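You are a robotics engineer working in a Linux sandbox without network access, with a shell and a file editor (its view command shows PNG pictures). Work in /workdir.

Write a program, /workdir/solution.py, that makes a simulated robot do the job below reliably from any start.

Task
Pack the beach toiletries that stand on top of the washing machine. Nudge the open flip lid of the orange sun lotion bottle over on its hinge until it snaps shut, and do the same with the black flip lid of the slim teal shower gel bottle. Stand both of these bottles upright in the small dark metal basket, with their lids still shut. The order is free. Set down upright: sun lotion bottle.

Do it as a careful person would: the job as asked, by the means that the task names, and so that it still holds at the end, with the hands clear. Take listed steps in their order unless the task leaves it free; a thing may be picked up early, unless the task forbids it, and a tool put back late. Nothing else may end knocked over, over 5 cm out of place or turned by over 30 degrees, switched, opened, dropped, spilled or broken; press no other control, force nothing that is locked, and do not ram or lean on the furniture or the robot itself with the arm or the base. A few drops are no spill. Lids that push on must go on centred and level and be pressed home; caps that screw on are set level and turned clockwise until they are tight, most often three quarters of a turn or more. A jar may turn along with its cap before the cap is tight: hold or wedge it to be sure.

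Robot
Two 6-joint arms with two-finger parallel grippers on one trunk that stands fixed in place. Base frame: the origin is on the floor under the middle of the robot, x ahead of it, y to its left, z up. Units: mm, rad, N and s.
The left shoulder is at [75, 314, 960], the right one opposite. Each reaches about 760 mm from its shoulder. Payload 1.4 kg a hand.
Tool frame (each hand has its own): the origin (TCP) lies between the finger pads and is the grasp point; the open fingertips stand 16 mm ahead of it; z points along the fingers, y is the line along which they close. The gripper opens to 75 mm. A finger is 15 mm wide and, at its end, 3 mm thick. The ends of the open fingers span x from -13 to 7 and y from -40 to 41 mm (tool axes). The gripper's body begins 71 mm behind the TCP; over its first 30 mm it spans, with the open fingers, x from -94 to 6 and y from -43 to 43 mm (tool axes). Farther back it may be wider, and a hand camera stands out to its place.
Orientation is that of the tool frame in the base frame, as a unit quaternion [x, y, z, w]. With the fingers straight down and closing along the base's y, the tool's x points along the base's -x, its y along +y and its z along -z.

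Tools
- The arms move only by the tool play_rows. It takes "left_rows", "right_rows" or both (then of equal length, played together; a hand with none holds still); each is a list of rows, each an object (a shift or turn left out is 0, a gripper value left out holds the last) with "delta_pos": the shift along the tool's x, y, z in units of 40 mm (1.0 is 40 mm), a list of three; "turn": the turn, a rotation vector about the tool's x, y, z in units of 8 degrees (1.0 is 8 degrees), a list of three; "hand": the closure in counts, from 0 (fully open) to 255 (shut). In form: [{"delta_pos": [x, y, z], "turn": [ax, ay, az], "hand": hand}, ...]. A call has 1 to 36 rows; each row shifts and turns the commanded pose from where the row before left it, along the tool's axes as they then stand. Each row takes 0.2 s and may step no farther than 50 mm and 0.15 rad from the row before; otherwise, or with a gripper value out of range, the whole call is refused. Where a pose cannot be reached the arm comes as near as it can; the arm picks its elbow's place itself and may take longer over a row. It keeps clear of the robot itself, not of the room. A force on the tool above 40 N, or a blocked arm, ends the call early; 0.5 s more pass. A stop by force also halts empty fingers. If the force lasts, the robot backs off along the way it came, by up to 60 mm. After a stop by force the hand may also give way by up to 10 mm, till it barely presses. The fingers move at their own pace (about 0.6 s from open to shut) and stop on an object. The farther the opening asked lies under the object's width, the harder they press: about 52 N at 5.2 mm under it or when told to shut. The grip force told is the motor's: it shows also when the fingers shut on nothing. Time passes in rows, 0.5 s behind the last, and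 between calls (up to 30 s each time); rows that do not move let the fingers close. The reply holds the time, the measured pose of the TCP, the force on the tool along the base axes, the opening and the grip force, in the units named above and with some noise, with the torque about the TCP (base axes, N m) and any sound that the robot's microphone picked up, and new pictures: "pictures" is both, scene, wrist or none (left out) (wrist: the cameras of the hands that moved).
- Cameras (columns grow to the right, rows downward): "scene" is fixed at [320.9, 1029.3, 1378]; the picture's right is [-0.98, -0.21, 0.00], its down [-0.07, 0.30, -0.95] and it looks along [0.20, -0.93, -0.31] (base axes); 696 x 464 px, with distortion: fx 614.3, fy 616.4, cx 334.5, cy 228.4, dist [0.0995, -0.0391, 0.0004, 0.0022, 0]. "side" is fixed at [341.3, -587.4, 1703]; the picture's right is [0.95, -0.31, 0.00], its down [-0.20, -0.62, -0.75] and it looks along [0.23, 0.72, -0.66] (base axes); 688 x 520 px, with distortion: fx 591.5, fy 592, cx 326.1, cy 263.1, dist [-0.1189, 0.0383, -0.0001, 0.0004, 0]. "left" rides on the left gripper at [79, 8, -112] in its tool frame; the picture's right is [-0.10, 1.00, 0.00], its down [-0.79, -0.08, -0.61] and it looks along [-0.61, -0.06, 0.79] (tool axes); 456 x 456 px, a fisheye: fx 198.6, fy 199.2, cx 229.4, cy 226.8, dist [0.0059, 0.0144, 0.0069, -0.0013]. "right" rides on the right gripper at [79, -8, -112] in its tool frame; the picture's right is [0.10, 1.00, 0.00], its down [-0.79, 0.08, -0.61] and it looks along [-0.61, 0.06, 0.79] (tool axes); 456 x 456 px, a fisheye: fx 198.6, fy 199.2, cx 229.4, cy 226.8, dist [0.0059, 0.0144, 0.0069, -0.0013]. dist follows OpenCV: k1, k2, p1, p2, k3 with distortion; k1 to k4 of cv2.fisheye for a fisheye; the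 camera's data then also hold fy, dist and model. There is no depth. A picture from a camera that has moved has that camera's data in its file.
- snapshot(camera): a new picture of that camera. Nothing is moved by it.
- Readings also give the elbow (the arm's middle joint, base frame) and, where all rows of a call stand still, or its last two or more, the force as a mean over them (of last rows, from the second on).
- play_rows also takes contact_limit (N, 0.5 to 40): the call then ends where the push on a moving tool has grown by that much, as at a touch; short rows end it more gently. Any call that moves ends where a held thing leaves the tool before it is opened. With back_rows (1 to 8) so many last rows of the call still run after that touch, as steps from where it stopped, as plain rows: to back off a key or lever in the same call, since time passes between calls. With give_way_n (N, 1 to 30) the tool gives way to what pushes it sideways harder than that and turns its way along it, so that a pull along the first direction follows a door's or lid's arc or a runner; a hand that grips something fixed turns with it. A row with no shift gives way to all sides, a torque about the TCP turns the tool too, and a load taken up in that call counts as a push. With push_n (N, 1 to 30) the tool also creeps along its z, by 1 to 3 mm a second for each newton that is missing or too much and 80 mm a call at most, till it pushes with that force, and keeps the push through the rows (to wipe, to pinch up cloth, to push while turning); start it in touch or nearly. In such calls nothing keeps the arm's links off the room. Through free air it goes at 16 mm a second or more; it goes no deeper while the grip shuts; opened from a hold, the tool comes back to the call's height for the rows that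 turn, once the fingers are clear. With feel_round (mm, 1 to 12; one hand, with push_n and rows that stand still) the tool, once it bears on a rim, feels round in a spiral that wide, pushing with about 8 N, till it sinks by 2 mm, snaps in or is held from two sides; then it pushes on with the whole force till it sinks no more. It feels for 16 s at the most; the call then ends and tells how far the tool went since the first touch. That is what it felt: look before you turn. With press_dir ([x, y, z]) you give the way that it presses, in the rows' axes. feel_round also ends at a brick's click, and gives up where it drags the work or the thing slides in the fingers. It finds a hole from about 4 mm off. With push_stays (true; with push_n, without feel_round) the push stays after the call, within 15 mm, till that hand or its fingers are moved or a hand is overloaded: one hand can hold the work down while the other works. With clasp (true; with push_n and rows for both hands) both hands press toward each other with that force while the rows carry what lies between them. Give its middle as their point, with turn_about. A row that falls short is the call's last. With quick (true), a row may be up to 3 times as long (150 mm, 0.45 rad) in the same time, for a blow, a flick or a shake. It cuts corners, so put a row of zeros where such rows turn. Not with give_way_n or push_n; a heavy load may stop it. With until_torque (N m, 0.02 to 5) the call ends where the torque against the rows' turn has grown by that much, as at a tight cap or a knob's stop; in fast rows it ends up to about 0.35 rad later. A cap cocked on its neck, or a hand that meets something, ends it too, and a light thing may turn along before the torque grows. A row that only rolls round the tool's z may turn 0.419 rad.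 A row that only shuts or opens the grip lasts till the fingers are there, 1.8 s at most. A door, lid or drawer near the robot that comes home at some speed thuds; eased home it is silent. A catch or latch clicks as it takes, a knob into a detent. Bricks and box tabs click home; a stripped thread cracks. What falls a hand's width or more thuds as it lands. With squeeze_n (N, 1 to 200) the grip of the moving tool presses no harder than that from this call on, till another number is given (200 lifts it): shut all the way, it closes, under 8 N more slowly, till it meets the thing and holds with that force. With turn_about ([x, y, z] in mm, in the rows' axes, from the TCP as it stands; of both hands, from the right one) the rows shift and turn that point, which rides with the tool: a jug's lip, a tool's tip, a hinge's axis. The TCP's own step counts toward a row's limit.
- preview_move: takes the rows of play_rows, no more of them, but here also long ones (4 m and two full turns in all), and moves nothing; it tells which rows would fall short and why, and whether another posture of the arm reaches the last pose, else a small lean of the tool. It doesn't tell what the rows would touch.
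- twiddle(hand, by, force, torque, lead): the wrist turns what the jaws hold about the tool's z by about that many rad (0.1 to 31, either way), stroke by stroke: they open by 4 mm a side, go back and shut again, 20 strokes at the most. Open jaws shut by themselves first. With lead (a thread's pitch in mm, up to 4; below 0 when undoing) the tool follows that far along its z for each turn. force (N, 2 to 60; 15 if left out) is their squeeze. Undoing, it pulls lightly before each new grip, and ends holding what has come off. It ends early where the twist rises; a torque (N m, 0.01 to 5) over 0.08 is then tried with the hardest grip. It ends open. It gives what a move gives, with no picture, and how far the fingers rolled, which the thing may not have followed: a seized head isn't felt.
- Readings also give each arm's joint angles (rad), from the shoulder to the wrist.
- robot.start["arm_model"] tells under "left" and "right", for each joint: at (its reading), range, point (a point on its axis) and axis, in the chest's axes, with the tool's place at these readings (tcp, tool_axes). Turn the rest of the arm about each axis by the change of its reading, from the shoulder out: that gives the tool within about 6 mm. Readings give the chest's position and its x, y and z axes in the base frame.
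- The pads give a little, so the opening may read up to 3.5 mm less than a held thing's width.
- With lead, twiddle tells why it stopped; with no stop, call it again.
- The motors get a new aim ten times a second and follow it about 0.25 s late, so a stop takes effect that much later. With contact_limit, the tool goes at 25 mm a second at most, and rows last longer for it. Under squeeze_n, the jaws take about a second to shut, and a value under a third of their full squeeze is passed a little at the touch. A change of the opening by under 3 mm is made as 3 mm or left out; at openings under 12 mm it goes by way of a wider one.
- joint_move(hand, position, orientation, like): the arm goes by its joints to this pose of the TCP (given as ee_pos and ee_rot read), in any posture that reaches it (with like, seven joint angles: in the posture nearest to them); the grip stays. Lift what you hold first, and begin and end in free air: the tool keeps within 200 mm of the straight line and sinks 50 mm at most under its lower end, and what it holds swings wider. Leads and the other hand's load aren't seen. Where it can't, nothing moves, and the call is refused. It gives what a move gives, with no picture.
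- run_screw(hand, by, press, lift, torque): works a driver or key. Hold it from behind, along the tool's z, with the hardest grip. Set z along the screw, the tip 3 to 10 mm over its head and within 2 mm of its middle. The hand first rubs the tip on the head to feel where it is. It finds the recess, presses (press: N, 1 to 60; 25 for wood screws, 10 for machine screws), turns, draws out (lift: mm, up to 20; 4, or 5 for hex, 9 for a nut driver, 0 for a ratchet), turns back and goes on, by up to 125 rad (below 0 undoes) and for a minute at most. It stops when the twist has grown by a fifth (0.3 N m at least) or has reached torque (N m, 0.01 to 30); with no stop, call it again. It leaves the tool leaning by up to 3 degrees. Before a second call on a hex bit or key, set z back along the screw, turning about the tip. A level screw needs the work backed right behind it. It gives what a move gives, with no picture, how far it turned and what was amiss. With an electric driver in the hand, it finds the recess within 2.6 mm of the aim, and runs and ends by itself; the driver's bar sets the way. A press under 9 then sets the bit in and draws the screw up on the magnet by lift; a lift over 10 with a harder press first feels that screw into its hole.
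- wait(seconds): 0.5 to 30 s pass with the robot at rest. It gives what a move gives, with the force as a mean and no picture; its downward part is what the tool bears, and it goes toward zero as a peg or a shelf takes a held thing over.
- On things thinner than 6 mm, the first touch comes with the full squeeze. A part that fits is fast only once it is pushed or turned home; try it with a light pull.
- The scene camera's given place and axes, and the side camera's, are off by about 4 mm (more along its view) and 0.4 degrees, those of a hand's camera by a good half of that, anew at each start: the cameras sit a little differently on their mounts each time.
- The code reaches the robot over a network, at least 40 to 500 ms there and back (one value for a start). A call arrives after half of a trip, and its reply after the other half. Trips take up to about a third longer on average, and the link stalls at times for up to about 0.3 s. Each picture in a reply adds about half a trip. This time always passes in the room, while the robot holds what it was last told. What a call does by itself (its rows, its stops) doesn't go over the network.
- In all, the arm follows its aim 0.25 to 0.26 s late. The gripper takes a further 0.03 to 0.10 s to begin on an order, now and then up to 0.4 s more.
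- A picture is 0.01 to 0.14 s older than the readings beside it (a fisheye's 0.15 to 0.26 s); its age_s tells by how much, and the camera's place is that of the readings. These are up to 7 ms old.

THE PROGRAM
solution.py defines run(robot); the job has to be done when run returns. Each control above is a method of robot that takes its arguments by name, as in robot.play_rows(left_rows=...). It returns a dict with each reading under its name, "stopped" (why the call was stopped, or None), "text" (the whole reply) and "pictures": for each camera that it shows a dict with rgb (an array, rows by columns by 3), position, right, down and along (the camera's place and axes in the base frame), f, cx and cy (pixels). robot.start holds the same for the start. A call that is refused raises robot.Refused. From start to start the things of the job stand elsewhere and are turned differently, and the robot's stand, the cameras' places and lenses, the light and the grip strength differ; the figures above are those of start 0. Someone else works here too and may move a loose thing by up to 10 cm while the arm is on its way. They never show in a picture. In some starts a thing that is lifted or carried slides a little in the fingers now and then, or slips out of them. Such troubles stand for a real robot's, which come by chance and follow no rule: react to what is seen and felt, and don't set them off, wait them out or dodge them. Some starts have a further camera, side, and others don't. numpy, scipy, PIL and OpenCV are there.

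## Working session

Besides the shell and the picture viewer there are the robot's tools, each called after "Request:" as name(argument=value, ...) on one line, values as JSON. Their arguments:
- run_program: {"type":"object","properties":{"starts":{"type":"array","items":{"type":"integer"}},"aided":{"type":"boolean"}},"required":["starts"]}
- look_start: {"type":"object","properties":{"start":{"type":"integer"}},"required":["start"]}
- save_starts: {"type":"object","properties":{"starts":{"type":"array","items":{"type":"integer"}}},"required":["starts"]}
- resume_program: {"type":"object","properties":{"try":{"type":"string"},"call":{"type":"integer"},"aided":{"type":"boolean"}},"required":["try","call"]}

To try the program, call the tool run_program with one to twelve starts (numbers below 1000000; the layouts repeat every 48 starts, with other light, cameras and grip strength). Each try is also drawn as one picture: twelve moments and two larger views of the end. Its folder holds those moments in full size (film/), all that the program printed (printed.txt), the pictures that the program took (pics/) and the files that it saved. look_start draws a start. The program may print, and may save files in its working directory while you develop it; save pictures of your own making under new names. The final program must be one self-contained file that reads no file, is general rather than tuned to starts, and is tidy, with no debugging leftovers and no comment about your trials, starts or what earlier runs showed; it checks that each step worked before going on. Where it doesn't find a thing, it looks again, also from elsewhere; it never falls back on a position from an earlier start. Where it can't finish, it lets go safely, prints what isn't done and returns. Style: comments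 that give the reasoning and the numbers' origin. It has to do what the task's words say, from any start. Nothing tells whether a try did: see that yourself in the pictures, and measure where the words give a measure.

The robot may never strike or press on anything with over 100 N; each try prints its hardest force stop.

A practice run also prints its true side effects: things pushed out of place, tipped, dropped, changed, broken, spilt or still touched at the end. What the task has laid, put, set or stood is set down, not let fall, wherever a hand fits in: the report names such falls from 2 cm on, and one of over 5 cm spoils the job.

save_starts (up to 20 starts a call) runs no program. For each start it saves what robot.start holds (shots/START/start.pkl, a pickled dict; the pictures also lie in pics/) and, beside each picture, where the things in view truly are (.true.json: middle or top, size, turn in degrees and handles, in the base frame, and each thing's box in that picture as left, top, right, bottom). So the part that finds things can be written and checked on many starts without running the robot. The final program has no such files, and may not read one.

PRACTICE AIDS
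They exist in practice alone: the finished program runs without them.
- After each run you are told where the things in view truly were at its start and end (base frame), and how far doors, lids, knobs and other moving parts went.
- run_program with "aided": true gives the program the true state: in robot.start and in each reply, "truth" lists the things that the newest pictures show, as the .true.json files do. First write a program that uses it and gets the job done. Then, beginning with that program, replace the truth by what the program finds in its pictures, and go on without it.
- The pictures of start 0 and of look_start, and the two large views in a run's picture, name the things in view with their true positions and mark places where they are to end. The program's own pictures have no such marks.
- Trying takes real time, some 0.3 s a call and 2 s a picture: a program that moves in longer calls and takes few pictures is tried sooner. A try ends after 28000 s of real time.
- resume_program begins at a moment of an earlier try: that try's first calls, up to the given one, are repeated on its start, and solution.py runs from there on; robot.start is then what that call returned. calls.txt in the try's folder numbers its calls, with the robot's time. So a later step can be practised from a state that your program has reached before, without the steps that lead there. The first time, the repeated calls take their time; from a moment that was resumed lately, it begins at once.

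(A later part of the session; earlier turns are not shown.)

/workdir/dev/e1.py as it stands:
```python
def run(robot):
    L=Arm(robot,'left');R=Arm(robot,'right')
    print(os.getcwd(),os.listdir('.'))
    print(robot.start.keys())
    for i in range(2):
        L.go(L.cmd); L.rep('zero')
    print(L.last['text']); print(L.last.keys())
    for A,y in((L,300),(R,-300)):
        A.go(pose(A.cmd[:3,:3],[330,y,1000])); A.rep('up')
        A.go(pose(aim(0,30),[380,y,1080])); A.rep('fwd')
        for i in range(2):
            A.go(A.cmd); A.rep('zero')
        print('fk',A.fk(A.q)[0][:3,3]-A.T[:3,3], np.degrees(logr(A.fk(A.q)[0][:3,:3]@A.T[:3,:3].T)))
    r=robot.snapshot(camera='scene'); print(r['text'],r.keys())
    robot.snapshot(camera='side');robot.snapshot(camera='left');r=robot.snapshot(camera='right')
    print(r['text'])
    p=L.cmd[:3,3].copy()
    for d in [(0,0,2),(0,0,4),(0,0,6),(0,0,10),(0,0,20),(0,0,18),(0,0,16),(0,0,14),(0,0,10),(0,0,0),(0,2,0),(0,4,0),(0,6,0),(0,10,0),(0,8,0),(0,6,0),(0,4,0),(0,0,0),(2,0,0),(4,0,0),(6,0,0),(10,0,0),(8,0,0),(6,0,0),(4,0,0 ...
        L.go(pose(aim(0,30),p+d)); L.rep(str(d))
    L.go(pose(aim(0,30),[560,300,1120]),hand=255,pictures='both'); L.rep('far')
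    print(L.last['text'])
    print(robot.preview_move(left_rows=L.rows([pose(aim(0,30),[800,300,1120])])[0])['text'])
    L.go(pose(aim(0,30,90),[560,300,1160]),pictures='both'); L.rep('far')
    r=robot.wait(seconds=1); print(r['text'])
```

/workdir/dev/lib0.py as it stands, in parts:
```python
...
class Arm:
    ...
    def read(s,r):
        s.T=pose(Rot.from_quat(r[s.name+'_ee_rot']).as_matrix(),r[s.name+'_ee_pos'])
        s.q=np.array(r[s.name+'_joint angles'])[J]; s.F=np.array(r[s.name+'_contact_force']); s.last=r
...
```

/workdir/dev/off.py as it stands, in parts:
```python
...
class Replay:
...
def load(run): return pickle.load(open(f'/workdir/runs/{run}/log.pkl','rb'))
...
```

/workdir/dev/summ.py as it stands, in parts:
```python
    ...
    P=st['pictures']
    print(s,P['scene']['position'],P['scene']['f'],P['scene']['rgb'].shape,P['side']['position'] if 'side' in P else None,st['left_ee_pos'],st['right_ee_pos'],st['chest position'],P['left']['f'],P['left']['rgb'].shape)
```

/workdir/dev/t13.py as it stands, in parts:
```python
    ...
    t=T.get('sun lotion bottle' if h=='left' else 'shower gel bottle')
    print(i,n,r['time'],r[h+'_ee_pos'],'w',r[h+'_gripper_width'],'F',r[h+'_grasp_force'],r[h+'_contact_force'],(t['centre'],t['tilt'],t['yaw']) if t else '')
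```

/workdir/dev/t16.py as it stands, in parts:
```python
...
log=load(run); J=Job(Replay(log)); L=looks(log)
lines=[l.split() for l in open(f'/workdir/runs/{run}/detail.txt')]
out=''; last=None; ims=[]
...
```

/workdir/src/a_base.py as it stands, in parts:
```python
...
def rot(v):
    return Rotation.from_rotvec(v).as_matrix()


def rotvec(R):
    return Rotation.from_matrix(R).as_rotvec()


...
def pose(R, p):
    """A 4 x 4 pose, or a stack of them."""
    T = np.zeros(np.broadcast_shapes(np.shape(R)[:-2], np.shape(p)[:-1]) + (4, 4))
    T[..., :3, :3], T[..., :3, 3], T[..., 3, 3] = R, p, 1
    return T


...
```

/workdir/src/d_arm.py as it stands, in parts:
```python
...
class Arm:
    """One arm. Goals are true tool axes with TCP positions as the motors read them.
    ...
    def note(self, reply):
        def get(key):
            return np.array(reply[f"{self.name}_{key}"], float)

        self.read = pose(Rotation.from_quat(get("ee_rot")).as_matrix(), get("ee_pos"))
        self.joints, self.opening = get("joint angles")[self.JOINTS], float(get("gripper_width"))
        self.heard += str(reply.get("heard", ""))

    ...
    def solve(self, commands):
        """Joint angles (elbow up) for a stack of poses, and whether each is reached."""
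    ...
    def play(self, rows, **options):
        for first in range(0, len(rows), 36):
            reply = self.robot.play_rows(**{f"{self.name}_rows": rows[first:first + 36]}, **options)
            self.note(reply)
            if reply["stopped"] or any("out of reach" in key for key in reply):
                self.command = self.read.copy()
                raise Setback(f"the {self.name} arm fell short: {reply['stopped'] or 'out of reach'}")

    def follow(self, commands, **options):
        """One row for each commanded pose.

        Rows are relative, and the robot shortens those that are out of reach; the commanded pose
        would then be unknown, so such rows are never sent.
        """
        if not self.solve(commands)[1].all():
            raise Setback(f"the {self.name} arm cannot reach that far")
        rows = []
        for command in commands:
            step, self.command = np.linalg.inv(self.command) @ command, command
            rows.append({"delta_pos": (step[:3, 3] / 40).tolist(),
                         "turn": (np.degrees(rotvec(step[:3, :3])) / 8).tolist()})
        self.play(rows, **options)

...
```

```bash
cd /workdir/dev; cat > t20.py <<'E'
from off import *
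import glob,re
# for each press call: the command lead (mm, deg), joint leads, stop
for d in sorted(glob.glob('/workdir/runs/02[1-4]_*')):
    run=d.split('/')[-1]
    try: log=load(run)
    except: continue
    L=[l for l in open(d+'/detail.txt') if re.match(r'\d+ press \d',l)]
    idx=[int(l.split()[0]) for l in L]
    arms={n:Arm(Replay(log),n) for n in('left','right')}
    cmd={n:arms[n].read.copy() for n in arms}
    print('==',run)
    for i,(n,k,r) in enumerate(log):
        if n!='play_rows': 
            if 'left_ee_pos' in r:
                for A in arms.values(): A.note(r)
            continue
        h='left' if 'left_rows' in k else 'right'; A=arms[h]; peak=None
        cs=[]
        for row in k[h+'_rows']:
            cmd[h]=cmd[h]@pose(rot(np.radians(8*np.array(row.get('turn',[0,0,0])))),40*np.array(row.get('delta_pos',[0,0,0]),float)); cs.append(cmd[h])
        A.note(r)
        if i-1 in idx:
            cs=np.array(cs); q=A.solve(cs)[0]; lead=q-A.joints; j=np.abs(lead).max(1).argmax()
            print(i,L[idx.index(i-1)].split()[2],'rows',len(cs),'t%.1f'%(r['time']-log[i-1][2]['time']),'peak',np.round(lead[j],2).tolist(),'mm %.0f'%np.linalg.norm((cs[j]-A.read)[:3,3]),'deg %.1f'%np.degrees(np.linalg.norm(rotvec(cs[j][:3,:3].T@A.read[:3,:3]))),'end mm %.0f'%np.linalg.norm((cs[-1]-A.read)[:3,3]),'Fz',r[h+'_contact_force'][2],r.get('heard',''),'STOP' if r['stopped'] else '')
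        if r['stopped'] or any('out of reach' in key for key in r): cmd[h]=A.read.copy()
E
python3 t20.py > t20.out; grep -B4 STOP t20.out | cut -c1-150; echo; grep click t20.out | cut -c1-150
```

```text
31 6 rows 8 t2.7 peak [0.0, 0.08, 0.05, 0.14, -0.04, 0.01] mm 72 deg 14.9 end mm 39 Fz 6.2  
32 11 rows 8 t2.7 peak [0.0, 0.1, 0.08, 0.19, -0.06, 0.02] mm 100 deg 20.7 end mm 38 Fz 6.4  
33 16 rows 8 t2.7 peak [0.0, 0.13, 0.1, 0.25, -0.07, 0.01] mm 127 deg 27.2 end mm 39 Fz 6.5  
34 21 rows 8 t2.6 peak [0.0, 0.17, 0.12, 0.28, -0.08, -0.01] mm 154 deg 33.2 end mm 39 Fz 6.5  
35 26 rows 8 t2.2 peak [0.0, 0.2, 0.13, 0.34, -0.1, 0.01] mm 180 deg 38.6 end mm 37 Fz 3.3 click STOP
--
36 6 rows 8 t2.5 peak [-0.0, 0.09, 0.05, 0.15, -0.01, 0.01] mm 81 deg 17.3 end mm 46 Fz 5.7  
37 11 rows 8 t2.5 peak [-0.0, 0.12, 0.07, 0.21, -0.01, 0.01] mm 110 deg 23.8 end mm 46 Fz 6.7  
38 16 rows 8 t2.5 peak [-0.0, 0.15, 0.09, 0.29, -0.01, 0.0] mm 138 deg 30.3 end mm 45 Fz 7.5  
39 21 rows 8 t2.5 peak [-0.0, 0.19, 0.1, 0.36, -0.02, 0.01] mm 165 deg 37.2 end mm 45 Fz 7.3  
40 26 rows 8 t1.7 peak [-0.0, 0.22, 0.11, 0.42, -0.02, 0.01] mm 190 deg 43.6 end mm 44 Fz 2.7 click STOP
--
34 6 rows 8 t2.2 peak [0.0, 0.09, 0.07, 0.14, -0.01, -0.01] mm 84 deg 17.5 end mm 49 Fz 7.8  
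35 11 rows 8 t2.3 peak [0.01, 0.13, 0.08, 0.2, -0.0, -0.01] mm 113 deg 24.0 end mm 49 Fz 6.7  
36 16 rows 8 t2.3 peak [0.0, 0.16, 0.1, 0.27, -0.0, -0.0] mm 141 deg 30.2 end mm 49 Fz 8.7  
37 21 rows 8 t2.1 peak [0.0, 0.19, 0.11, 0.33, 0.0, -0.01] mm 167 deg 36.8 end mm 49 Fz 6.5  
38 26 rows 8 t1.5 peak [0.0, 0.23, 0.12, 0.4, 0.01, -0.03] mm 193 deg 44.1 end mm 48 Fz 1.3 click STOP
--
36 6 rows 8 t2.5 peak [-0.0, 0.09, 0.06, 0.16, -0.0, 0.01] mm 81 deg 17.8 end mm 46 Fz 6.8  
37 11 rows 8 t2.5 peak [-0.01, 0.12, 0.07, 0.22, -0.01, 0.01] mm 110 deg 24.0 end mm 46 Fz 5.5  
38 16 rows 8 t2.5 peak [-0.0, 0.15, 0.09, 0.29, -0.02, 0.0] mm 138 deg 30.4 end mm 46 Fz 7.4  
39 21 rows 8 t2.5 peak [-0.0, 0.19, 0.11, 0.33, -0.02, 0.01] mm 166 deg 36.7 end mm 46 Fz 7.3  
40 26 rows 8 t1.7 peak [-0.0, 0.22, 0.11, 0.44, -0.04, 0.01] mm 191 deg 44.4 end mm 45 Fz 2.6 click STOP
--
608 1 rows 1 t0.7 peak [0.0, 0.06, 0.05, 0.1, 0.02, -0.0] mm 68 deg 11.5 end mm 68 Fz 8.5  
609 6 rows 8 t2.2 peak [0.01, 0.1, 0.07, 0.19, 0.03, -0.0] mm 119 deg 20.9 end mm 67 Fz 8.6  
610 11 rows 8 t2.2 peak [0.0, 0.14, 0.1, 0.25, 0.04, -0.0] mm 161 deg 28.0 end mm 68 Fz 5.9  
611 16 rows 8 t2.2 peak [0.0, 0.19, 0.09, 0.36, 0.04, -0.01] mm 202 deg 36.4 end mm 68 Fz 7.4  
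612 21 rows 8 t1.4 peak [0.0, 0.24, 0.1, 0.49, 0.05, 0.01] mm 251 deg 47.9 end mm 78 Fz 1.4  STOP
--
660 1 rows 1 t0.8 peak [0.0, 0.03, 0.02, 0.03, 0.0, 0.01] mm 34 deg 5.1 end mm 34 Fz 6.6  
661 6 rows 8 t2.2 peak [0.0, 0.09, 0.03, 0.13, 0.01, 0.01] mm 85 deg 14.5 end mm 33 Fz 6.2  
662 11 rows 8 t2.2 peak [0.0, 0.12, 0.06, 0.19, 0.02, 0.01] mm 127 deg 22.0 end mm 33 Fz 5.2  
663 16 rows 8 t2.2 peak [0.0, 0.16, 0.09, 0.25, 0.02, 0.02] mm 168 deg 29.2 end mm 33 Fz 5.7  
664 21 rows 8 t1.4 peak [0.0, 0.23, 0.06, 0.37, 0.03, 0.03] mm 215 deg 39.5 end mm 39 Fz -0.2  STOP
--
711 1 rows 1 t0.8 peak [0.0, 0.03, 0.04, 0.06, 0.01, -0.01] mm 41 deg 6.7 end mm 41 Fz 8.5  
712 6 rows 8 t2.1 peak [0.0, 0.08, 0.05, 0.15, 0.02, -0.0] mm 93 deg 16.1 end mm 41 Fz 7.3  
713 11 rows 8 t2.2 peak [-0.0, 0.12, 0.08, 0.2, 0.02, 0.0] mm 135 deg 23.3 end mm 41 Fz 5.3  
714 16 rows 8 t2.2 peak [-0.0, 0.16, 0.1, 0.28, 0.03, 0.0] mm 176 deg 31.0 end mm 41 Fz 8.1  
715 21 rows 8 t1.4 peak [-0.0, 0.23, 0.06, 0.46, 0.04, 0.01] mm 223 deg 42.9 end mm 48 Fz 2.1  STOP
--
== 024_start13
28 2 rows 3 t1.3 peak [0.0, -0.0, 0.02, 0.04, 0.0, -0.0] mm 15 deg 2.8 end mm 15 Fz 3.0  
29 2 rows 3 t1.3 peak [0.0, 0.02, 0.02, 0.08, 0.0, 0.0] mm 40 deg 6.7 end mm 40 Fz 4.1  
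30 2 rows 3 t1.3 peak [0.0, 0.03, 0.03, 0.12, 0.01, -0.0] mm 64 deg 10.5 end mm 64 Fz 5.3  
31 1 rows 2 t1.6 peak [0.0, 0.04, 0.04, 0.16, 0.01, 0.0] mm 83 deg 13.8 end mm 83 Fz -0.5  STOP
--
35 16 rows 4 t1.4 peak [0.0, 0.03, 0.03, 0.04, -0.01, 0.01] mm 31 deg 5.6 end mm 2 Fz 0.6  
65 2 rows 3 t1.3 peak [0.0, 0.02, 0.01, 0.06, -0.0, -0.0] mm 35 deg 5.2 end mm 35 Fz 2.9  
66 2 rows 3 t1.2 peak [0.0, 0.04, 0.02, 0.1, 0.0, -0.0] mm 60 deg 9.1 end mm 60 Fz 2.8  
67 2 rows 3 t1.2 peak [0.0, 0.06, 0.02, 0.15, -0.0, -0.01] mm 86 deg 13.3 end mm 86 Fz 7.6  
68 1 rows 2 t1.6 peak [0.0, 0.07, 0.02, 0.2, -0.0, -0.01] mm 108 deg 17.1 end mm 108 Fz -0.4  STOP
--
29 2 rows 3 t1.2 peak [0.0, 0.0, 0.02, 0.04, 0.0, -0.0] mm 19 deg 3.4 end mm 19 Fz 1.3  
30 2 rows 3 t1.2 peak [0.0, 0.02, 0.02, 0.09, 0.0, 0.0] mm 42 deg 7.3 end mm 42 Fz 2.7  
31 2 rows 3 t1.3 peak [0.0, 0.03, 0.03, 0.12, 0.0, 0.0] mm 66 deg 11.0 end mm 66 Fz 3.5  
32 1 rows 2 t1.0 peak [0.0, 0.04, 0.03, 0.15, 0.0, 0.01] mm 78 deg 13.1 end mm 78 Fz 6.4  
33 6 rows 8 t2.7 peak [0.0, 0.1, 0.07, 0.29, 0.0, 0.01] mm 159 deg 26.1 end mm 86 Fz 0.2  STOP
--
221 6 rows 8 t2.2 peak [0.0, 0.09, 0.04, 0.18, -0.01, -0.01] mm 94 deg 17.8 end mm 44 Fz 6.4  
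222 11 rows 8 t2.2 peak [0.0, 0.12, 0.06, 0.25, -0.02, -0.01] mm 135 deg 25.6 end mm 43 Fz 5.4  
223 16 rows 8 t2.2 peak [-0.0, 0.16, 0.08, 0.32, -0.03, -0.01] mm 176 deg 33.2 end mm 44 Fz 4.0  
224 21 rows 8 t2.2 peak [0.0, 0.19, 0.11, 0.4, -0.04, -0.02] mm 215 deg 41.2 end mm 43 Fz 3.9  
225 26 rows 8 t1.4 peak [0.0, 0.23, 0.14, 0.49, -0.04, -0.05] mm 256 deg 51.3 end mm 46 Fz 1.0 click STOP
--
32 6 rows 8 t2.2 peak [-0.0, 0.08, 0.05, 0.16, 0.01, 0.0] mm 90 deg 16.7 end mm 44 Fz 5.7  
33 11 rows 8 t2.3 peak [0.0, 0.12, 0.07, 0.23, 0.02, 0.01] mm 127 deg 23.8 end mm 44 Fz 5.2  
34 16 rows 8 t2.2 peak [-0.0, 0.16, 0.08, 0.31, 0.03, 0.01] mm 163 deg 31.3 end mm 44 Fz 4.9  
35 21 rows 8 t2.3 peak [-0.0, 0.2, 0.1, 0.37, 0.04, 0.01] mm 197 deg 37.9 end mm 44 Fz 4.1  
36 26 rows 8 t1.5 peak [-0.0, 0.23, 0.13, 0.43, 0.04, -0.01] mm 232 deg 46.3 end mm 45 Fz 1.9 click STOP
--
72 1 rows 1 t0.9 peak [-0.0, 0.07, -0.01, 0.12, -0.01, -0.01] mm 64 deg 10.9 end mm 64 Fz 5.8  
73 6 rows 8 t2.3 peak [-0.0, 0.12, 0.02, 0.21, -0.02, -0.01] mm 121 deg 20.7 end mm 64 Fz 5.1  
74 11 rows 8 t2.3 peak [-0.0, 0.15, 0.06, 0.32, -0.03, -0.0] mm 169 deg 30.0 end mm 65 Fz 6.6  
75 16 rows 8 t2.2 peak [-0.0, 0.2, 0.07, 0.38, -0.02, -0.0] mm 213 deg 37.4 end mm 64 Fz 6.7  
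76 21 rows 8 t1.5 peak [-0.0, 0.22, 0.12, 0.47, -0.04, -0.0] mm 261 deg 46.6 end mm 68 Fz 1.1 click STOP
--
37 21 rows 5 t1.8 peak [-0.0, 0.04, 0.04, 0.07, 0.02, 0.0] mm 42 deg 8.6 end mm 7 Fz 0.6  
64 2 rows 3 t1.4 peak [-0.0, 0.04, -0.01, 0.05, -0.0, 0.01] mm 31 deg 4.1 end mm 31 Fz 2.9  
65 2 rows 3 t1.4 peak [-0.0, 0.05, 0.01, 0.08, -0.0, 0.01] mm 54 deg 7.5 end mm 54 Fz 5.2  
66 2 rows 3 t1.4 peak [-0.0, 0.06, 0.03, 0.1, -0.0, 0.01] mm 77 deg 10.9 end mm 77 Fz 6.2  
67 1 rows 2 t1.6 peak [-0.0, 0.07, 0.04, 0.15, -0.0, 0.01] mm 97 deg 14.6 end mm 97 Fz 0.3  STOP

36 21 rows 8 t2.2 peak [0.0, 0.19, 0.11, 0.33, 0.01, -0.02] mm 166 deg 36.8 end mm 47 Fz 7.1 click 
73 11 rows 8 t2.2 peak [-0.0, 0.12, 0.08, 0.26, -0.01, -0.01] mm 150 deg 27.3 end mm 52 Fz 5.7 click 
35 11 rows 8 t2.2 peak [-0.0, 0.12, 0.09, 0.25, -0.05, 0.0] mm 145 deg 26.5 end mm 53 Fz 6.7 click 
73 11 rows 8 t2.2 peak [-0.0, 0.13, 0.09, 0.22, -0.07, 0.02] mm 126 deg 24.0 end mm 54 Fz 8.6 click 
35 26 rows 8 t2.2 peak [0.0, 0.2, 0.13, 0.34, -0.1, 0.01] mm 180 deg 38.6 end mm 37 Fz 3.3 click STOP
68 11 rows 8 t2.6 peak [-0.0, 0.1, 0.07, 0.15, -0.02, -0.03] mm 83 deg 19.5 end mm 28 Fz 6.1 click 
40 26 rows 8 t1.7 peak [-0.0, 0.22, 0.11, 0.42, -0.02, 0.01] mm 190 deg 43.6 end mm 44 Fz 2.7 click STOP
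75 11 rows 8 t2.5 peak [0.0, 0.11, 0.11, 0.25, -0.03, -0.01] mm 151 deg 27.3 end mm 52 Fz 6.0 click 
34 11 rows 8 t2.5 peak [0.01, 0.12, 0.06, 0.24, 0.02, 0.01] mm 121 deg 24.3 end mm 40 Fz 4.6 click 
70 21 rows 8 t2.5 peak [0.0, 0.16, 0.11, 0.3, -0.04, 0.02] mm 144 deg 31.9 end mm 35 Fz 5.0 click 
39 21 rows 8 t2.5 peak [0.0, 0.18, 0.12, 0.31, 0.02, -0.01] mm 165 deg 34.3 end mm 44 Fz 6.3 click 
73 16 rows 8 t2.5 peak [-0.0, 0.16, 0.1, 0.26, -0.04, -0.0] mm 151 deg 30.0 end mm 49 Fz 7.6 click 
38 26 rows 8 t1.5 peak [0.0, 0.23, 0.12, 0.4, 0.01, -0.03] mm 193 deg 44.1 end mm 48 Fz 1.3 click STOP
75 11 rows 8 t2.2 peak [-0.0, 0.11, 0.09, 0.25, -0.02, -0.01] mm 145 deg 26.4 end mm 47 Fz 5.7 click 
36 26 rows 8 t2.6 peak [0.0, 0.2, 0.13, 0.36, -0.1, 0.01] mm 179 deg 38.8 end mm 36 Fz 4.6 click 
73 11 rows 8 t2.7 peak [0.0, 0.1, 0.07, 0.19, -0.0, -0.0] mm 87 deg 20.7 end mm 32 Fz 5.3 click 
40 26 rows 8 t1.7 peak [-0.0, 0.22, 0.11, 0.44, -0.04, 0.01] mm 191 deg 44.4 end mm 45 Fz 2.6 click STOP
77 11 rows 8 t2.5 peak [0.0, 0.12, 0.09, 0.26, -0.01, -0.01] mm 150 deg 27.0 end mm 50 Fz 4.1 click 
36 21 rows 8 t2.2 peak [0.0, 0.19, 0.12, 0.32, 0.01, -0.02] mm 166 deg 36.5 end mm 47 Fz 6.8 click 
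74 11 rows 8 t2.2 peak [0.0, 0.13, 0.08, 0.27, -0.01, -0.01] mm 154 deg 28.1 end mm 56 Fz 4.9 click 
35 26 rows 8 t2.6 peak [0.0, 0.19, 0.14, 0.32, -0.11, 0.0] mm 178 deg 37.9 end mm 35 Fz 6.0 click 
70 11 rows 8 t2.7 peak [-0.0, 0.1, 0.07, 0.19, 0.0, -0.01] mm 90 deg 21.7 end mm 36 Fz 7.9 click 
190 16 rows 8 t2.3 peak [-0.0, 0.16, 0.1, 0.13, -0.03, -0.06] mm 130 deg 25.7 end mm 39 Fz 5.8 click 
226 6 rows 8 t2.3 peak [0.0, 0.08, 0.04, 0.16, 0.02, 0.0] mm 70 deg 16.0 end mm 39 Fz 7.8 click 
34 11 rows 8 t2.3 peak [0.0, 0.11, 0.07, 0.21, -0.04, 0.02] mm 102 deg 21.5 end mm 38 Fz 6.0 click 
534 16 rows 8 t2.2 peak [-0.0, 0.18, 0.12, 0.46, -0.0, 0.01] mm 270 deg 43.0 end mm 72 Fz 4.6 click 
187 11 rows 8 t2.2 peak [-0.0, 0.13, 0.09, 0.1, -0.01, -0.07] mm 97 deg 21.6 end mm 42 Fz 7.8 click 
225 26 rows 8 t1.4 peak [0.0, 0.23, 0.14, 0.49, -0.04, -0.05] mm 256 deg 51.3 end mm 46 Fz 1.0 click STOP
36 26 rows 8 t1.5 peak [-0.0, 0.23, 0.13, 0.43, 0.04, -0.01] mm 232 deg 46.3 end mm 45 Fz 1.9 click STOP
76 21 rows 8 t1.5 peak [-0.0, 0.22, 0.12, 0.47, -0.04, -0.0] mm 261 deg 46.6 end mm 68 Fz 1.1 click STOP
36 11 rows 8 t2.5 peak [-0.0, 0.14, 0.08, 0.24, -0.03, 0.01] mm 143 deg 25.3 end mm 58 Fz 7.0 click 
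74 21 rows 8 t2.6 peak [-0.0, 0.2, 0.12, 0.48, 0.01, -0.0] mm 264 deg 45.6 end mm 64 Fz 4.8 click 
36 16 rows 8 t2.4 peak [-0.0, 0.16, 0.11, 0.25, 0.06, -0.0] mm 154 deg 29.8 end mm 50 Fz 7.1 click 
218 21 rows 8 t2.4 peak [0.0, 0.18, 0.11, 0.26, -0.08, -0.02] mm 167 deg 33.5 end mm 37 Fz 5.0 click 
```

```bash
cd /workdir/dev; grep -h "\*\*" ../runs/02[1-4]_*/detail.txt | grep -v "^[0-9]* \*\*  {'heard': 'click'} $" | cut -c1-260 | head -40; echo; sed -n '/^34[0-9] /,$p' ../runs/024_start6/detail.txt | sed 's/ lidm.*//' | cut -c1-200
```

```text
38 **  {'heard': 'click', 'stopped in row 5 (left hand)': 'the arm was blocked (hand on something outside); the commanded pose is now the measured one'} stopped in row 5 (left hand): the arm was blocked (hand on something outside); the commanded pose is now th
249 **  {'stopped in row 5 (right hand)': 'the held thing left the tool; the commanded pose is now the measured one'} stopped in row 5 (right hand): the held thing left the tool; the commanded pose is now the measured one
302 **  {'heard': 'thud'} 
303 **  {'heard': 'thud'} 
40 **  {'heard': 'click', 'stopped in row 5 (left hand)': 'the arm was blocked (hand on something outside); the commanded pose is now the measured one'} stopped in row 5 (left hand): the arm was blocked (hand on something outside); the commanded pose is now th
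612 **  {'stopped in row 5 (left hand)': 'the arm was blocked (hand on something outside); the commanded pose is now the measured one'} stopped in row 5 (left hand): the arm was blocked (hand on something outside); the commanded pose is now the measured one
664 **  {'stopped in row 5 (left hand)': 'the arm was blocked (hand on something outside); the commanded pose is now the measured one'} stopped in row 5 (left hand): the arm was blocked (hand on something outside); the commanded pose is now the measured one
715 **  {'stopped in row 5 (left hand)': 'the arm was blocked (hand on something outside); the commanded pose is now the measured one'} stopped in row 5 (left hand): the arm was blocked (hand on something outside); the commanded pose is now the measured one
31 **  {'stopped in row 2 (left hand)': 'the arm was blocked (hand on something outside); the commanded pose is now the measured one'} stopped in row 2 (left hand): the arm was blocked (hand on something outside); the commanded pose is now the measured one
68 **  {'stopped in row 2 (right hand)': 'the arm was blocked (hand on something outside); the commanded pose is now the measured one'} stopped in row 2 (right hand): the arm was blocked (hand on something outside); the commanded pose is now the measured one
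33 **  {'stopped in row 8 (left hand)': 'the arm was blocked (hand on something outside); the commanded pose is now the measured one'} stopped in row 8 (left hand): the arm was blocked (hand on something outside); the commanded pose is now the measured one
225 **  {'heard': 'click', 'stopped in row 5 (right hand)': 'the arm was blocked (hand on something outside); the commanded pose is now the measured one'} stopped in row 5 (right hand): the arm was blocked (hand on something outside); the commanded pose is now
291 **  {'right hand out of reach, approached as far as the arm can': 'row 3 (row 3: the arm is stretched; short by 4.0 mm and 0.017 rad)'} 
36 **  {'heard': 'click', 'stopped in row 5 (left hand)': 'the arm was blocked (hand on something outside); the commanded pose is now the measured one'} stopped in row 5 (left hand): the arm was blocked (hand on something outside); the commanded pose is now th
76 **  {'heard': 'click', 'stopped in row 4 (right hand)': 'the arm was blocked (hand on something outside); the commanded pose is now the measured one'} stopped in row 4 (right hand): the arm was blocked (hand on something outside); the commanded pose is now 
348 **  {'left hand out of reach, approached as far as the arm can': 'row 5 (row 5: joint 4 at its end (1 is at the shoulder); short by 5.0 mm and 0.017 rad)'} 
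285 **  {'stopped in row 1 (right hand)': 'the held thing left the tool; the commanded pose is now the measured one'} stopped in row 1 (right hand): the held thing left the tool; the commanded pose is now the measured one
67 **  {'stopped in row 2 (right hand)': 'the arm was blocked (hand on something outside); the commanded pose is now the measured one'} stopped in row 2 (right hand): the arm was blocked (hand on something outside); the commanded pose is now the measured one

340 travel 38.33 1
347 basket bas [597.0, 49.0, 850.0] sh [0.61, 0.77, 0.51, 0.7] err [7.0, 2.0] yaw -0
347 survey sun [565.0, 61.0, 851.0] sh [0.47, 0.62, 0.61, 0.56] err [4.0, -1.0, -3.0] yaw 5 lean 0.1 true tilt 0 foot 854.0 lid -0.0
347 survey sho [646.0, 1.0, 852.0] sh [0.34, 0.33, 0.56, 0.63] err [6.0, -0.0, -2.0] yaw 0 lean 0.1 true tilt 0 foot 854.0 lid -0.0
347 travel 196.66 1
348 **  {'left hand out of reach, approached as far as the arm can': 'row 5 (row 5: joint 4 at its end (1 is at the shoulder); short by 5.0 mm and 0.017 rad)'} 
348 setback plan the left arm fell short: out of reach
348 travel 184.17 1
355 basket bas [596.0, 48.0, 850.0] sh [0.64, 0.77, 0.51, 0.69] err [6.0, 1.0] yaw -0
355 survey sun [565.0, 62.0, 852.0] sh [0.57, 0.62, 0.59, 0.52] err [4.0, 0.0, -3.0] yaw 5 lean 0.1 true tilt 0 foot 854.0 lid -0.0
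355 survey sho [646.0, 1.0, 852.0] sh [0.3, 0.35, 0.54, 0.63] err [6.0, -0.0, -2.0] yaw -0 lean 0.0 true tilt 0 foot 854.0 lid -0.0
355 travel 199.27 1
356 travel -100.0 1
356 setback plan the right arm cannot reach that far
356 travel 200.72 1
363 basket bas [596.0, 48.0, 850.0] sh [0.63, 0.75, 0.42, 0.7] err [6.0, 1.0] yaw -0
363 survey sun [564.0, 62.0, 852.0] sh [0.62, 0.59, 0.55, 0.5] err [3.0, -0.0, -3.0] yaw 5 lean 0.1 true tilt 0 foot 854.0 lid -0.0
363 survey sho [646.0, -0.0, 852.0] sh [0.35, 0.33, 0.57, 0.58] err [6.0, -1.0, -2.0] yaw -0 lean 0.0 true tilt 0 foot 854.0 lid -0.0
363 travel 198.8 1
364 travel -100.0 1
364 setback plan the right arm cannot reach that far
364 travel 199.61 1
371 basket bas [596.0, 48.0, 850.0] sh [0.66, 0.77, 0.42, 0.69] err [6.0, 1.0] yaw -0
371 survey sun [565.0, 61.0, 851.0] sh [0.61, 0.65, 0.61, 0.54] err [4.0, -1.0, -3.0] yaw 5 lean 0.1 true tilt 0 foot 854.0 lid -0.0
371 survey sho [646.0, 0.0, 852.0] sh [0.33, 0.37, 0.56, 0.6] err [6.0, -1.0, -2.0] yaw -0 lean 0.0 true tilt 0 foot 854.0 lid -0.0
371 travel 199.54 1
372 travel -100.0 1
372 setback plan the right arm cannot reach that far
372 travel 201.8 1
379 basket bas [596.0, 48.0, 850.0] sh [0.71, 0.77, 0.42, 0.69] err [6.0, 1.0] yaw -0
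379 survey sun [564.0, 61.0, 851.0] sh [0.6, 0.61, 0.55, 0.56] err [4.0, -1.0, -3.0] yaw 5 lean 0.1 true tilt 0 foot 854.0 lid -0.0
379 survey sho [645.0, -1.0, 851.0] sh [0.35, 0.41, 0.49, 0.62] err [5.0, -2.0, -3.0] yaw -0 lean 0.1 true tilt 0 foot 854.0 lid -0.0
```

```bash
cd /workdir/dev; cat > t21.py <<'E'
from off import *
run,a,b=sys.argv[1],int(sys.argv[2]),int(sys.argv[3]); H=sys.argv[4]
log=load(run)
arms={n:Arm(Replay(log),n) for n in('left','right')}
cmd={n:arms[n].read.copy() for n in arms}
for i,(n,k,r) in enumerate(log[:b]):
    if 'left_ee_pos' in r:
        for A in arms.values(): A.note(r)
    if n!='play_rows': continue
    h='left' if 'left_rows' in k else 'right'; A=arms[h]
    for row in k[h+'_rows']:
        cmd[h]=cmd[h]@pose(rot(np.radians(8*np.array(row.get('turn',[0,0,0])))),40*np.array(row.get('delta_pos',[0,0,0]),float))
    if i>=a and h in H:
        q,ok=A.solve(cmd[h][None])
        print(i,h,len(k[h+'_rows']),A.read[:3,3].round().tolist(),'q',A.joints.round(2).tolist(),'aim',q[0].round(2).tolist(),ok[0],'lead',(cmd[h]-A.read)[:3,3].round().tolist())
    if r['stopped'] or any('out of reach' in key for key in r): cmd[h]=A.read.copy()
E
python3 t21.py 024_start6 343 385 leftright; echo; python3 t21.py 024_start8 28 40 left; echo; python3 t21.py 024_start9 62 70 right; python3 t21.py 024_start9 455 480 leftright; python3 t21.py 024_start25 284 294 right
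```

```text
348 left 5 [449.0, 157.0, 1182.0] q [0.42, 0.4, 0.56, 1.47, 1.81, 0.24] aim [0.45, 0.22, 0.83, 1.33, 1.85, 0.25] True lead [-19.0, 3.0, 8.0]
349 left 5 [396.0, 262.0, 1133.0] q [0.02, -0.34, 1.77, 0.75, 1.32, -0.19] aim [0.01, -0.36, 1.8, 0.69, 1.31, -0.19] True lead [4.0, -2.0, 2.0]
356 left 5 [426.0, 161.0, 1189.0] q [0.45, 0.23, 0.8, 1.36, 1.85, 0.25] aim [0.45, 0.23, 0.82, 1.33, 1.85, 0.25] True lead [4.0, -1.0, 1.0]
357 left 5 [395.0, 262.0, 1135.0] q [0.02, -0.34, 1.76, 0.76, 1.32, -0.19] aim [0.02, -0.35, 1.8, 0.69, 1.31, -0.19] True lead [5.0, -2.0, 0.0]
364 left 5 [428.0, 161.0, 1190.0] q [0.45, 0.24, 0.79, 1.37, 1.85, 0.25] aim [0.45, 0.22, 0.84, 1.32, 1.85, 0.25] True lead [2.0, -1.0, 1.0]
365 left 5 [395.0, 260.0, 1136.0] q [0.02, -0.34, 1.76, 0.75, 1.32, -0.19] aim [0.01, -0.36, 1.8, 0.69, 1.31, -0.19] True lead [5.0, -0.0, -0.0]
372 left 5 [427.0, 161.0, 1191.0] q [0.45, 0.25, 0.77, 1.38, 1.85, 0.25] aim [0.45, 0.23, 0.82, 1.33, 1.85, 0.25] True lead [3.0, -1.0, -1.0]
373 left 5 [394.0, 262.0, 1134.0] q [0.02, -0.34, 1.76, 0.76, 1.32, -0.2] aim [0.01, -0.35, 1.8, 0.69, 1.31, -0.19] True lead [6.0, -2.0, 1.0]

28 left 2 [715.0, 253.0, 1002.0] q [0.3, 1.18, 0.54, 0.12, 2.77, 0.15] aim [0.31, 1.18, 0.56, 0.09, 2.77, 0.13] True lead [0.0, -2.0, -4.0]
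29 left 2 [717.0, 247.0, 1008.0] q [0.32, 1.18, 0.55, 0.04, 2.78, 0.1] aim [0.32, 1.19, 0.57, 0.01, 2.79, 0.08] True lead [-1.0, -1.0, -4.0]
30 left 2 [717.0, 243.0, 1007.0] q [0.32, 1.2, 0.54, -0.02, 2.8, 0.04] aim [0.33, 1.21, 0.56, -0.03, 2.8, 0.03] True lead [-0.0, -1.0, -7.0]
31 left 2 [717.0, 242.0, 1011.0] q [0.32, 1.17, 0.61, -0.08, 2.79, 0.04] aim [0.33, 1.22, 0.57, -0.01, 2.8, 0.03] True lead [-1.0, -0.0, -27.0]
32 left 2 [717.0, 243.0, 1006.0] q [0.33, 1.21, 0.55, -0.03, 2.8, 0.03] aim [0.33, 1.25, 0.54, 0.05, 2.8, 0.03] True lead [-3.0, 1.0, -37.0]
33 left 2 [717.0, 242.0, 1006.0] q [0.33, 1.2, 0.56, -0.03, 2.8, 0.04] aim [0.33, 1.26, 0.56, 0.07, 2.79, 0.04] True lead [-5.0, 1.0, -52.0]
34 left 1 [717.0, 242.0, 1006.0] q [0.33, 1.2, 0.55, -0.02, 2.8, 0.04] aim [0.33, 1.27, 0.56, 0.08, 2.79, 0.04] True lead [-6.0, 2.0, -60.0]
35 left 8 [718.0, 242.0, 1006.0] q [0.33, 1.21, 0.53, -0.01, 2.8, 0.04] aim [0.32, 1.27, 0.57, 0.07, 2.79, 0.04] True lead [-6.0, 3.0, -60.0]
36 left 8 [718.0, 244.0, 1003.0] q [0.32, 1.21, 0.55, -0.04, 2.8, 0.04] aim [0.32, 1.26, 0.58, 0.07, 2.79, 0.04] True lead [-7.0, 2.0, -58.0]
37 left 5 [717.0, 243.0, 1005.0] q [0.33, 1.2, 0.56, -0.05, 2.8, 0.03] aim [0.33, 1.21, 0.56, -0.03, 2.8, 0.03] True lead [-0.0, -1.0, -5.0]
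38 left 22 [400.0, 259.0, 1131.0] q [0.07, -0.27, 1.68, 0.83, 1.4, -0.24] aim [0.06, -0.28, 1.67, 0.83, 1.39, -0.25] True lead [-0.0, 1.0, 4.0]

62 right 3 [750.0, -134.0, 1035.0] q [0.35, 0.99, 0.82, -0.12, 2.08, 0.02] aim [0.35, 1.01, 0.8, -0.1, 2.07, 0.03] True lead [1.0, 0.0, -10.0]
63 right 1 [754.0, -133.0, 1035.0] q [0.35, 1.02, 0.74, -0.06, 2.08, 0.03] aim [0.34, 1.05, 0.72, -0.04, 2.08, 0.04] True lead [2.0, -2.0, -8.0]
64 right 3 [754.0, -134.0, 1033.0] q [0.35, 1.02, 0.74, -0.05, 2.08, 0.03] aim [0.34, 1.06, 0.73, -0.0, 2.07, 0.04] True lead [-1.0, -2.0, -31.0]
65 right 3 [754.0, -134.0, 1032.0] q [0.35, 1.03, 0.74, -0.05, 2.08, 0.03] aim [0.34, 1.08, 0.75, 0.03, 2.07, 0.04] True lead [-4.0, -3.0, -54.0]
66 right 3 [754.0, -134.0, 1031.0] q [0.35, 1.03, 0.74, -0.04, 2.08, 0.03] aim [0.34, 1.09, 0.76, 0.06, 2.07, 0.04] True lead [-10.0, -5.0, -76.0]
67 right 2 [756.0, -132.0, 1039.0] q [0.35, 1.03, 0.74, -0.08, 2.08, 0.03] aim [0.34, 1.1, 0.78, 0.07, 2.07, 0.04] True lead [-15.0, -6.0, -96.0]
68 right 2 [755.0, -134.0, 1035.0] q [0.35, 1.03, 0.74, -0.06, 2.08, 0.03] aim [0.34, 1.05, 0.72, -0.04, 2.08, 0.04] True lead [1.0, -1.0, -8.0]
69 right 20 [405.0, -259.0, 1140.0] q [0.02, -0.25, 1.63, 0.85, 1.31, -0.23] aim [0.01, -0.29, 1.69, 0.81, 1.3, -0.24] True lead [-5.0, -1.0, -4.0]
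455 right 4 [565.0, 55.0, 1008.0] q [0.59, 0.56, 1.48, -0.13, 1.46, -0.05] aim [0.59, 0.54, 1.5, -0.18, 1.46, -0.05] True lead [2.0, 0.0, 11.0]
456 right 16 [402.0, -261.0, 1136.0] q [0.01, -0.25, 1.64, 0.86, 1.29, -0.22] aim [0.01, -0.29, 1.7, 0.81, 1.28, -0.22] True lead [-2.0, 1.0, -2.0]
284 right 2 [686.0, -253.0, 1013.0] q [0.26, 0.93, 0.73, 0.53, 2.46, 0.52] aim [0.26, 0.87, 0.78, 0.4, 2.48, 0.54] True lead [8.0, 0.0, 36.0]
285 right 2 [687.0, -251.0, 1022.0] q [0.26, 0.97, 0.6, 0.64, 2.46, 0.53] aim [0.26, 0.89, 0.69, 0.49, 2.47, 0.55] True lead [6.0, -2.0, 35.0]
290 right 4 [687.0, -252.0, 1032.0] q [0.24, 1.06, 0.34, 0.83, 2.39, 0.55] aim [0.24, 0.92, 0.56, 0.62, 2.4, 0.57] True lead [6.0, -2.0, 34.0]
291 right 4 [687.0, -252.0, 1022.0] q [0.24, 1.07, 0.34, 0.85, 2.36, 0.55] aim [0.22, 0.97, 0.4, 0.76, 2.32, 0.57] True lead [4.0, -4.0, 52.0]
```

```bash
cd /workdir/dev; python3 t21.py 024_start6 0 349 left | awk '{print}' | sed 's/\.0\([],]\)/\1/g' | awk 'NR<=8 || NR%6==0 || /11[23][0-9]\]/' | cut -c1-170; python3 - <<'E'
import pickle,collections,glob
c=collections.Counter()
for d in glob.glob('/workdir/runs/024_*'):
    for n,k,r in pickle.load(open(d+'/log.pkl','rb')):
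        for key in r:
            if not key.startswith(('left_','right_','chest')): c[key[:70]]+=1
print(c)
E
```

```text
1 left 5 [331, 301, 976] q [0, 0.17, 1.66, 1.32, 1.58, -0] aim [0, 0.15, 1.66, 1.32, 1.58, -0] True lead [-1, 0, 3]
3 left 13 [399, 258, 1134] q [0.02, -0.3, 1.71, 0.8, 1.3, -0.19] aim [0.01, -0.29, 1.71, 0.8, 1.29, -0.2] True lead [1, 1, 1]
11 left 1 [398, 258, 1134] q [0.01, -0.3, 1.71, 0.8, 1.3, -0.2] aim [0.01, -0.29, 1.71, 0.8, 1.29, -0.2] True lead [1, 1, 1]
12 left 11 [572, 195, 1052] q [0.42, 0.3, 1.67, 0.02, 2.4, 0.29] aim [0.42, 0.32, 1.66, 0.02, 2.4, 0.29] True lead [3, -2, -0]
15 left 9 [688, 254, 1078] q [0.3, 0.78, 1.01, -0.04, 2.62, 0.23] aim [0.29, 0.81, 0.98, -0.01, 2.62, 0.23] True lead [2, 2, -5]
16 left 1 [689, 255, 1074] q [0.29, 0.8, 0.98, -0.01, 2.62, 0.23] aim [0.29, 0.82, 0.96, 0.01, 2.63, 0.23] True lead [2, 2, -5]
19 left 3 [689, 256, 1064] q [0.29, 0.81, 1, -0.01, 2.63, 0.25] aim [0.29, 0.82, 1, -0.01, 2.63, 0.26] True lead [1, 4, -7]
20 left 1 [688, 257, 1056] q [0.29, 0.81, 1.02, -0.01, 2.63, 0.28] aim [0.29, 0.81, 1.02, -0.01, 2.64, 0.28] True lead [0, 3, -4]
24 left 2 [673, 248, 1041] q [0.32, 0.76, 1.29, -0.43, 2.67, 0.12] aim [0.33, 0.74, 1.29, -0.42, 2.68, 0.12] True lead [-2, -1, 8]
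30 left 2 [661, 240, 1032] q [0.35, 0.75, 1.43, -0.71, 2.7, -0.01] aim [0.35, 0.79, 1.45, -0.65, 2.71, -0.01] True lead [-5, 1, -37]
36 left 8 [661, 238, 1032] q [0.35, 0.76, 1.43, -0.73, 2.7, 0.01] aim [0.35, 0.81, 1.44, -0.65, 2.7, 0.01] True lead [-2, 3, -44]
40 left 10 [413, 254, 1128] q [0.03, -0.2, 1.62, 0.85, 1.33, -0.1] aim [-0.01, -0.32, 1.75, 0.74, 1.28, -0.12] True lead [-13, 6, 7]
47 left 2 [411, 256, 1133] q [0.04, -0.23, 1.64, 0.82, 1.35, -0.18] aim [0.01, -0.35, 1.8, 0.69, 1.3, -0.19] True lead [-11, 4, 2]
80 left 1 [411, 255, 1132] q [0.04, -0.23, 1.65, 0.82, 1.35, -0.18] aim [0.01, -0.35, 1.8, 0.69, 1.3, -0.19] True lead [-11, 5, 3]
88 left 1 [411, 255, 1132] q [0.04, -0.23, 1.65, 0.82, 1.35, -0.18] aim [0.01, -0.35, 1.8, 0.69, 1.3, -0.19] True lead [-11, 5, 3]
218 left 1 [411, 255, 1132] q [0.05, -0.23, 1.65, 0.82, 1.35, -0.18] aim [0.01, -0.36, 1.8, 0.69, 1.3, -0.19] True lead [-11, 5, 3]
226 left 1 [412, 255, 1131] q [0.05, -0.23, 1.66, 0.81, 1.35, -0.18] aim [0.01, -0.36, 1.81, 0.68, 1.31, -0.19] True lead [-12, 5, 4]
233 left 11 [611, 326, 994] q [-0.3, 0.72, 1.12, 0.6, 0.47, -0.75] aim [-0.31, 0.69, 1.17, 0.47, 0.4, -0.71] True lead [4, 1, 20]
241 left 1 [630, 282, 1001] q [-0.2, 0.68, 1.21, 0.38, 0.54, -0.7] aim [-0.2, 0.6, 1.28, 0.23, 0.51, -0.64] True lead [1, -1, 37]
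249 left 1 [664, 232, 983] q [-0.09, 0.78, 1.15, 0.22, 0.62, -0.57] aim [-0.09, 0.75, 1.17, 0.11, 0.6, -0.53] True lead [5, -3, 27]
259 left 1 [663, 230, 986] q [-0.09, 0.77, 1.17, 0.19, 0.62, -0.54] aim [-0.09, 0.7, 1.22, 0.06, 0.59, -0.5] True lead [2, -2, 38]
269 left 2 [660, 202, 996] q [-0.02, 0.74, 1.15, 0.26, 0.72, -0.58] aim [-0.02, 0.64, 1.21, 0.11, 0.69, -0.56] True lead [1, -2, 58]
283 left 2 [655, 198, 1038] q [-0.01, 0.63, 1.23, 0.15, 0.76, -0.42] aim [-0.02, 0.53, 1.3, -0.01, 0.72, -0.39] True lead [-6, 1, 58]
297 left 3 [587, 143, 1045] q [0.15, 0.32, 1.68, -0.08, 1, -0.3] aim [0.14, 0.24, 1.75, -0.24, 0.98, -0.29] True lead [-5, -1, 48]
311 left 3 [558, 55, 1043] q [0.44, 0.28, 1.76, -0.16, 1.51, -0.09] aim [0.45, 0.2, 1.83, -0.33, 1.52, -0.11] True lead [-3, -1, 47]
321 left 5 [553, 56, 1031] q [0.41, 0.28, 1.82, -0.23, 1.39, -0.1] aim [0.41, 0.23, 1.88, -0.39, 1.38, -0.12] True lead [1, 0, 35]
327 left 2 [555, 55, 997] q [0.41, 0.33, 1.89, -0.35, 1.4, -0.09] aim [0.41, 0.3, 1.93, -0.5, 1.39, -0.12] True lead [5, -1, 33]
337 left 2 [549, 62, 1001] q [0.4, 0.3, 1.93, -0.37, 1.39, -0.09] aim [0.4, 0.25, 1.99, -0.49, 1.38, -0.12] True lead [-1, 2, 27]
341 left 9 [412, 254, 1129] q [0.04, -0.23, 1.67, 0.8, 1.35, -0.16] aim [0.01, -0.36, 1.81, 0.68, 1.3, -0.18] True lead [-12, 6, 6]
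Counter({'stopped': 3439, 'text': 3439, 'truth': 3439, 'pictures': 3439, 'time': 2653, 'stops so far': 1690, "right joints allow a turn about the tool's z of": 1205, 'taken': 786, "left joints allow a turn about the tool's z of": 764, 'heard': 12, 'arm_model': 6, 'stopped in row 2 (right hand)': 2, 'stopped in row 1 (right hand)': 1, 'stopped in row 8 (left hand)': 1, 'stopped in row 5 (right hand)': 1, 'right hand out of reach, approached as far as the arm can': 1, 'stopped in row 5 (left hand)': 1, 'stopped in row 4 (right hand)': 1, 'left hand out of reach, approached as far as the arm can': 1, 'stopped in row 2 (left hand)': 1})
```

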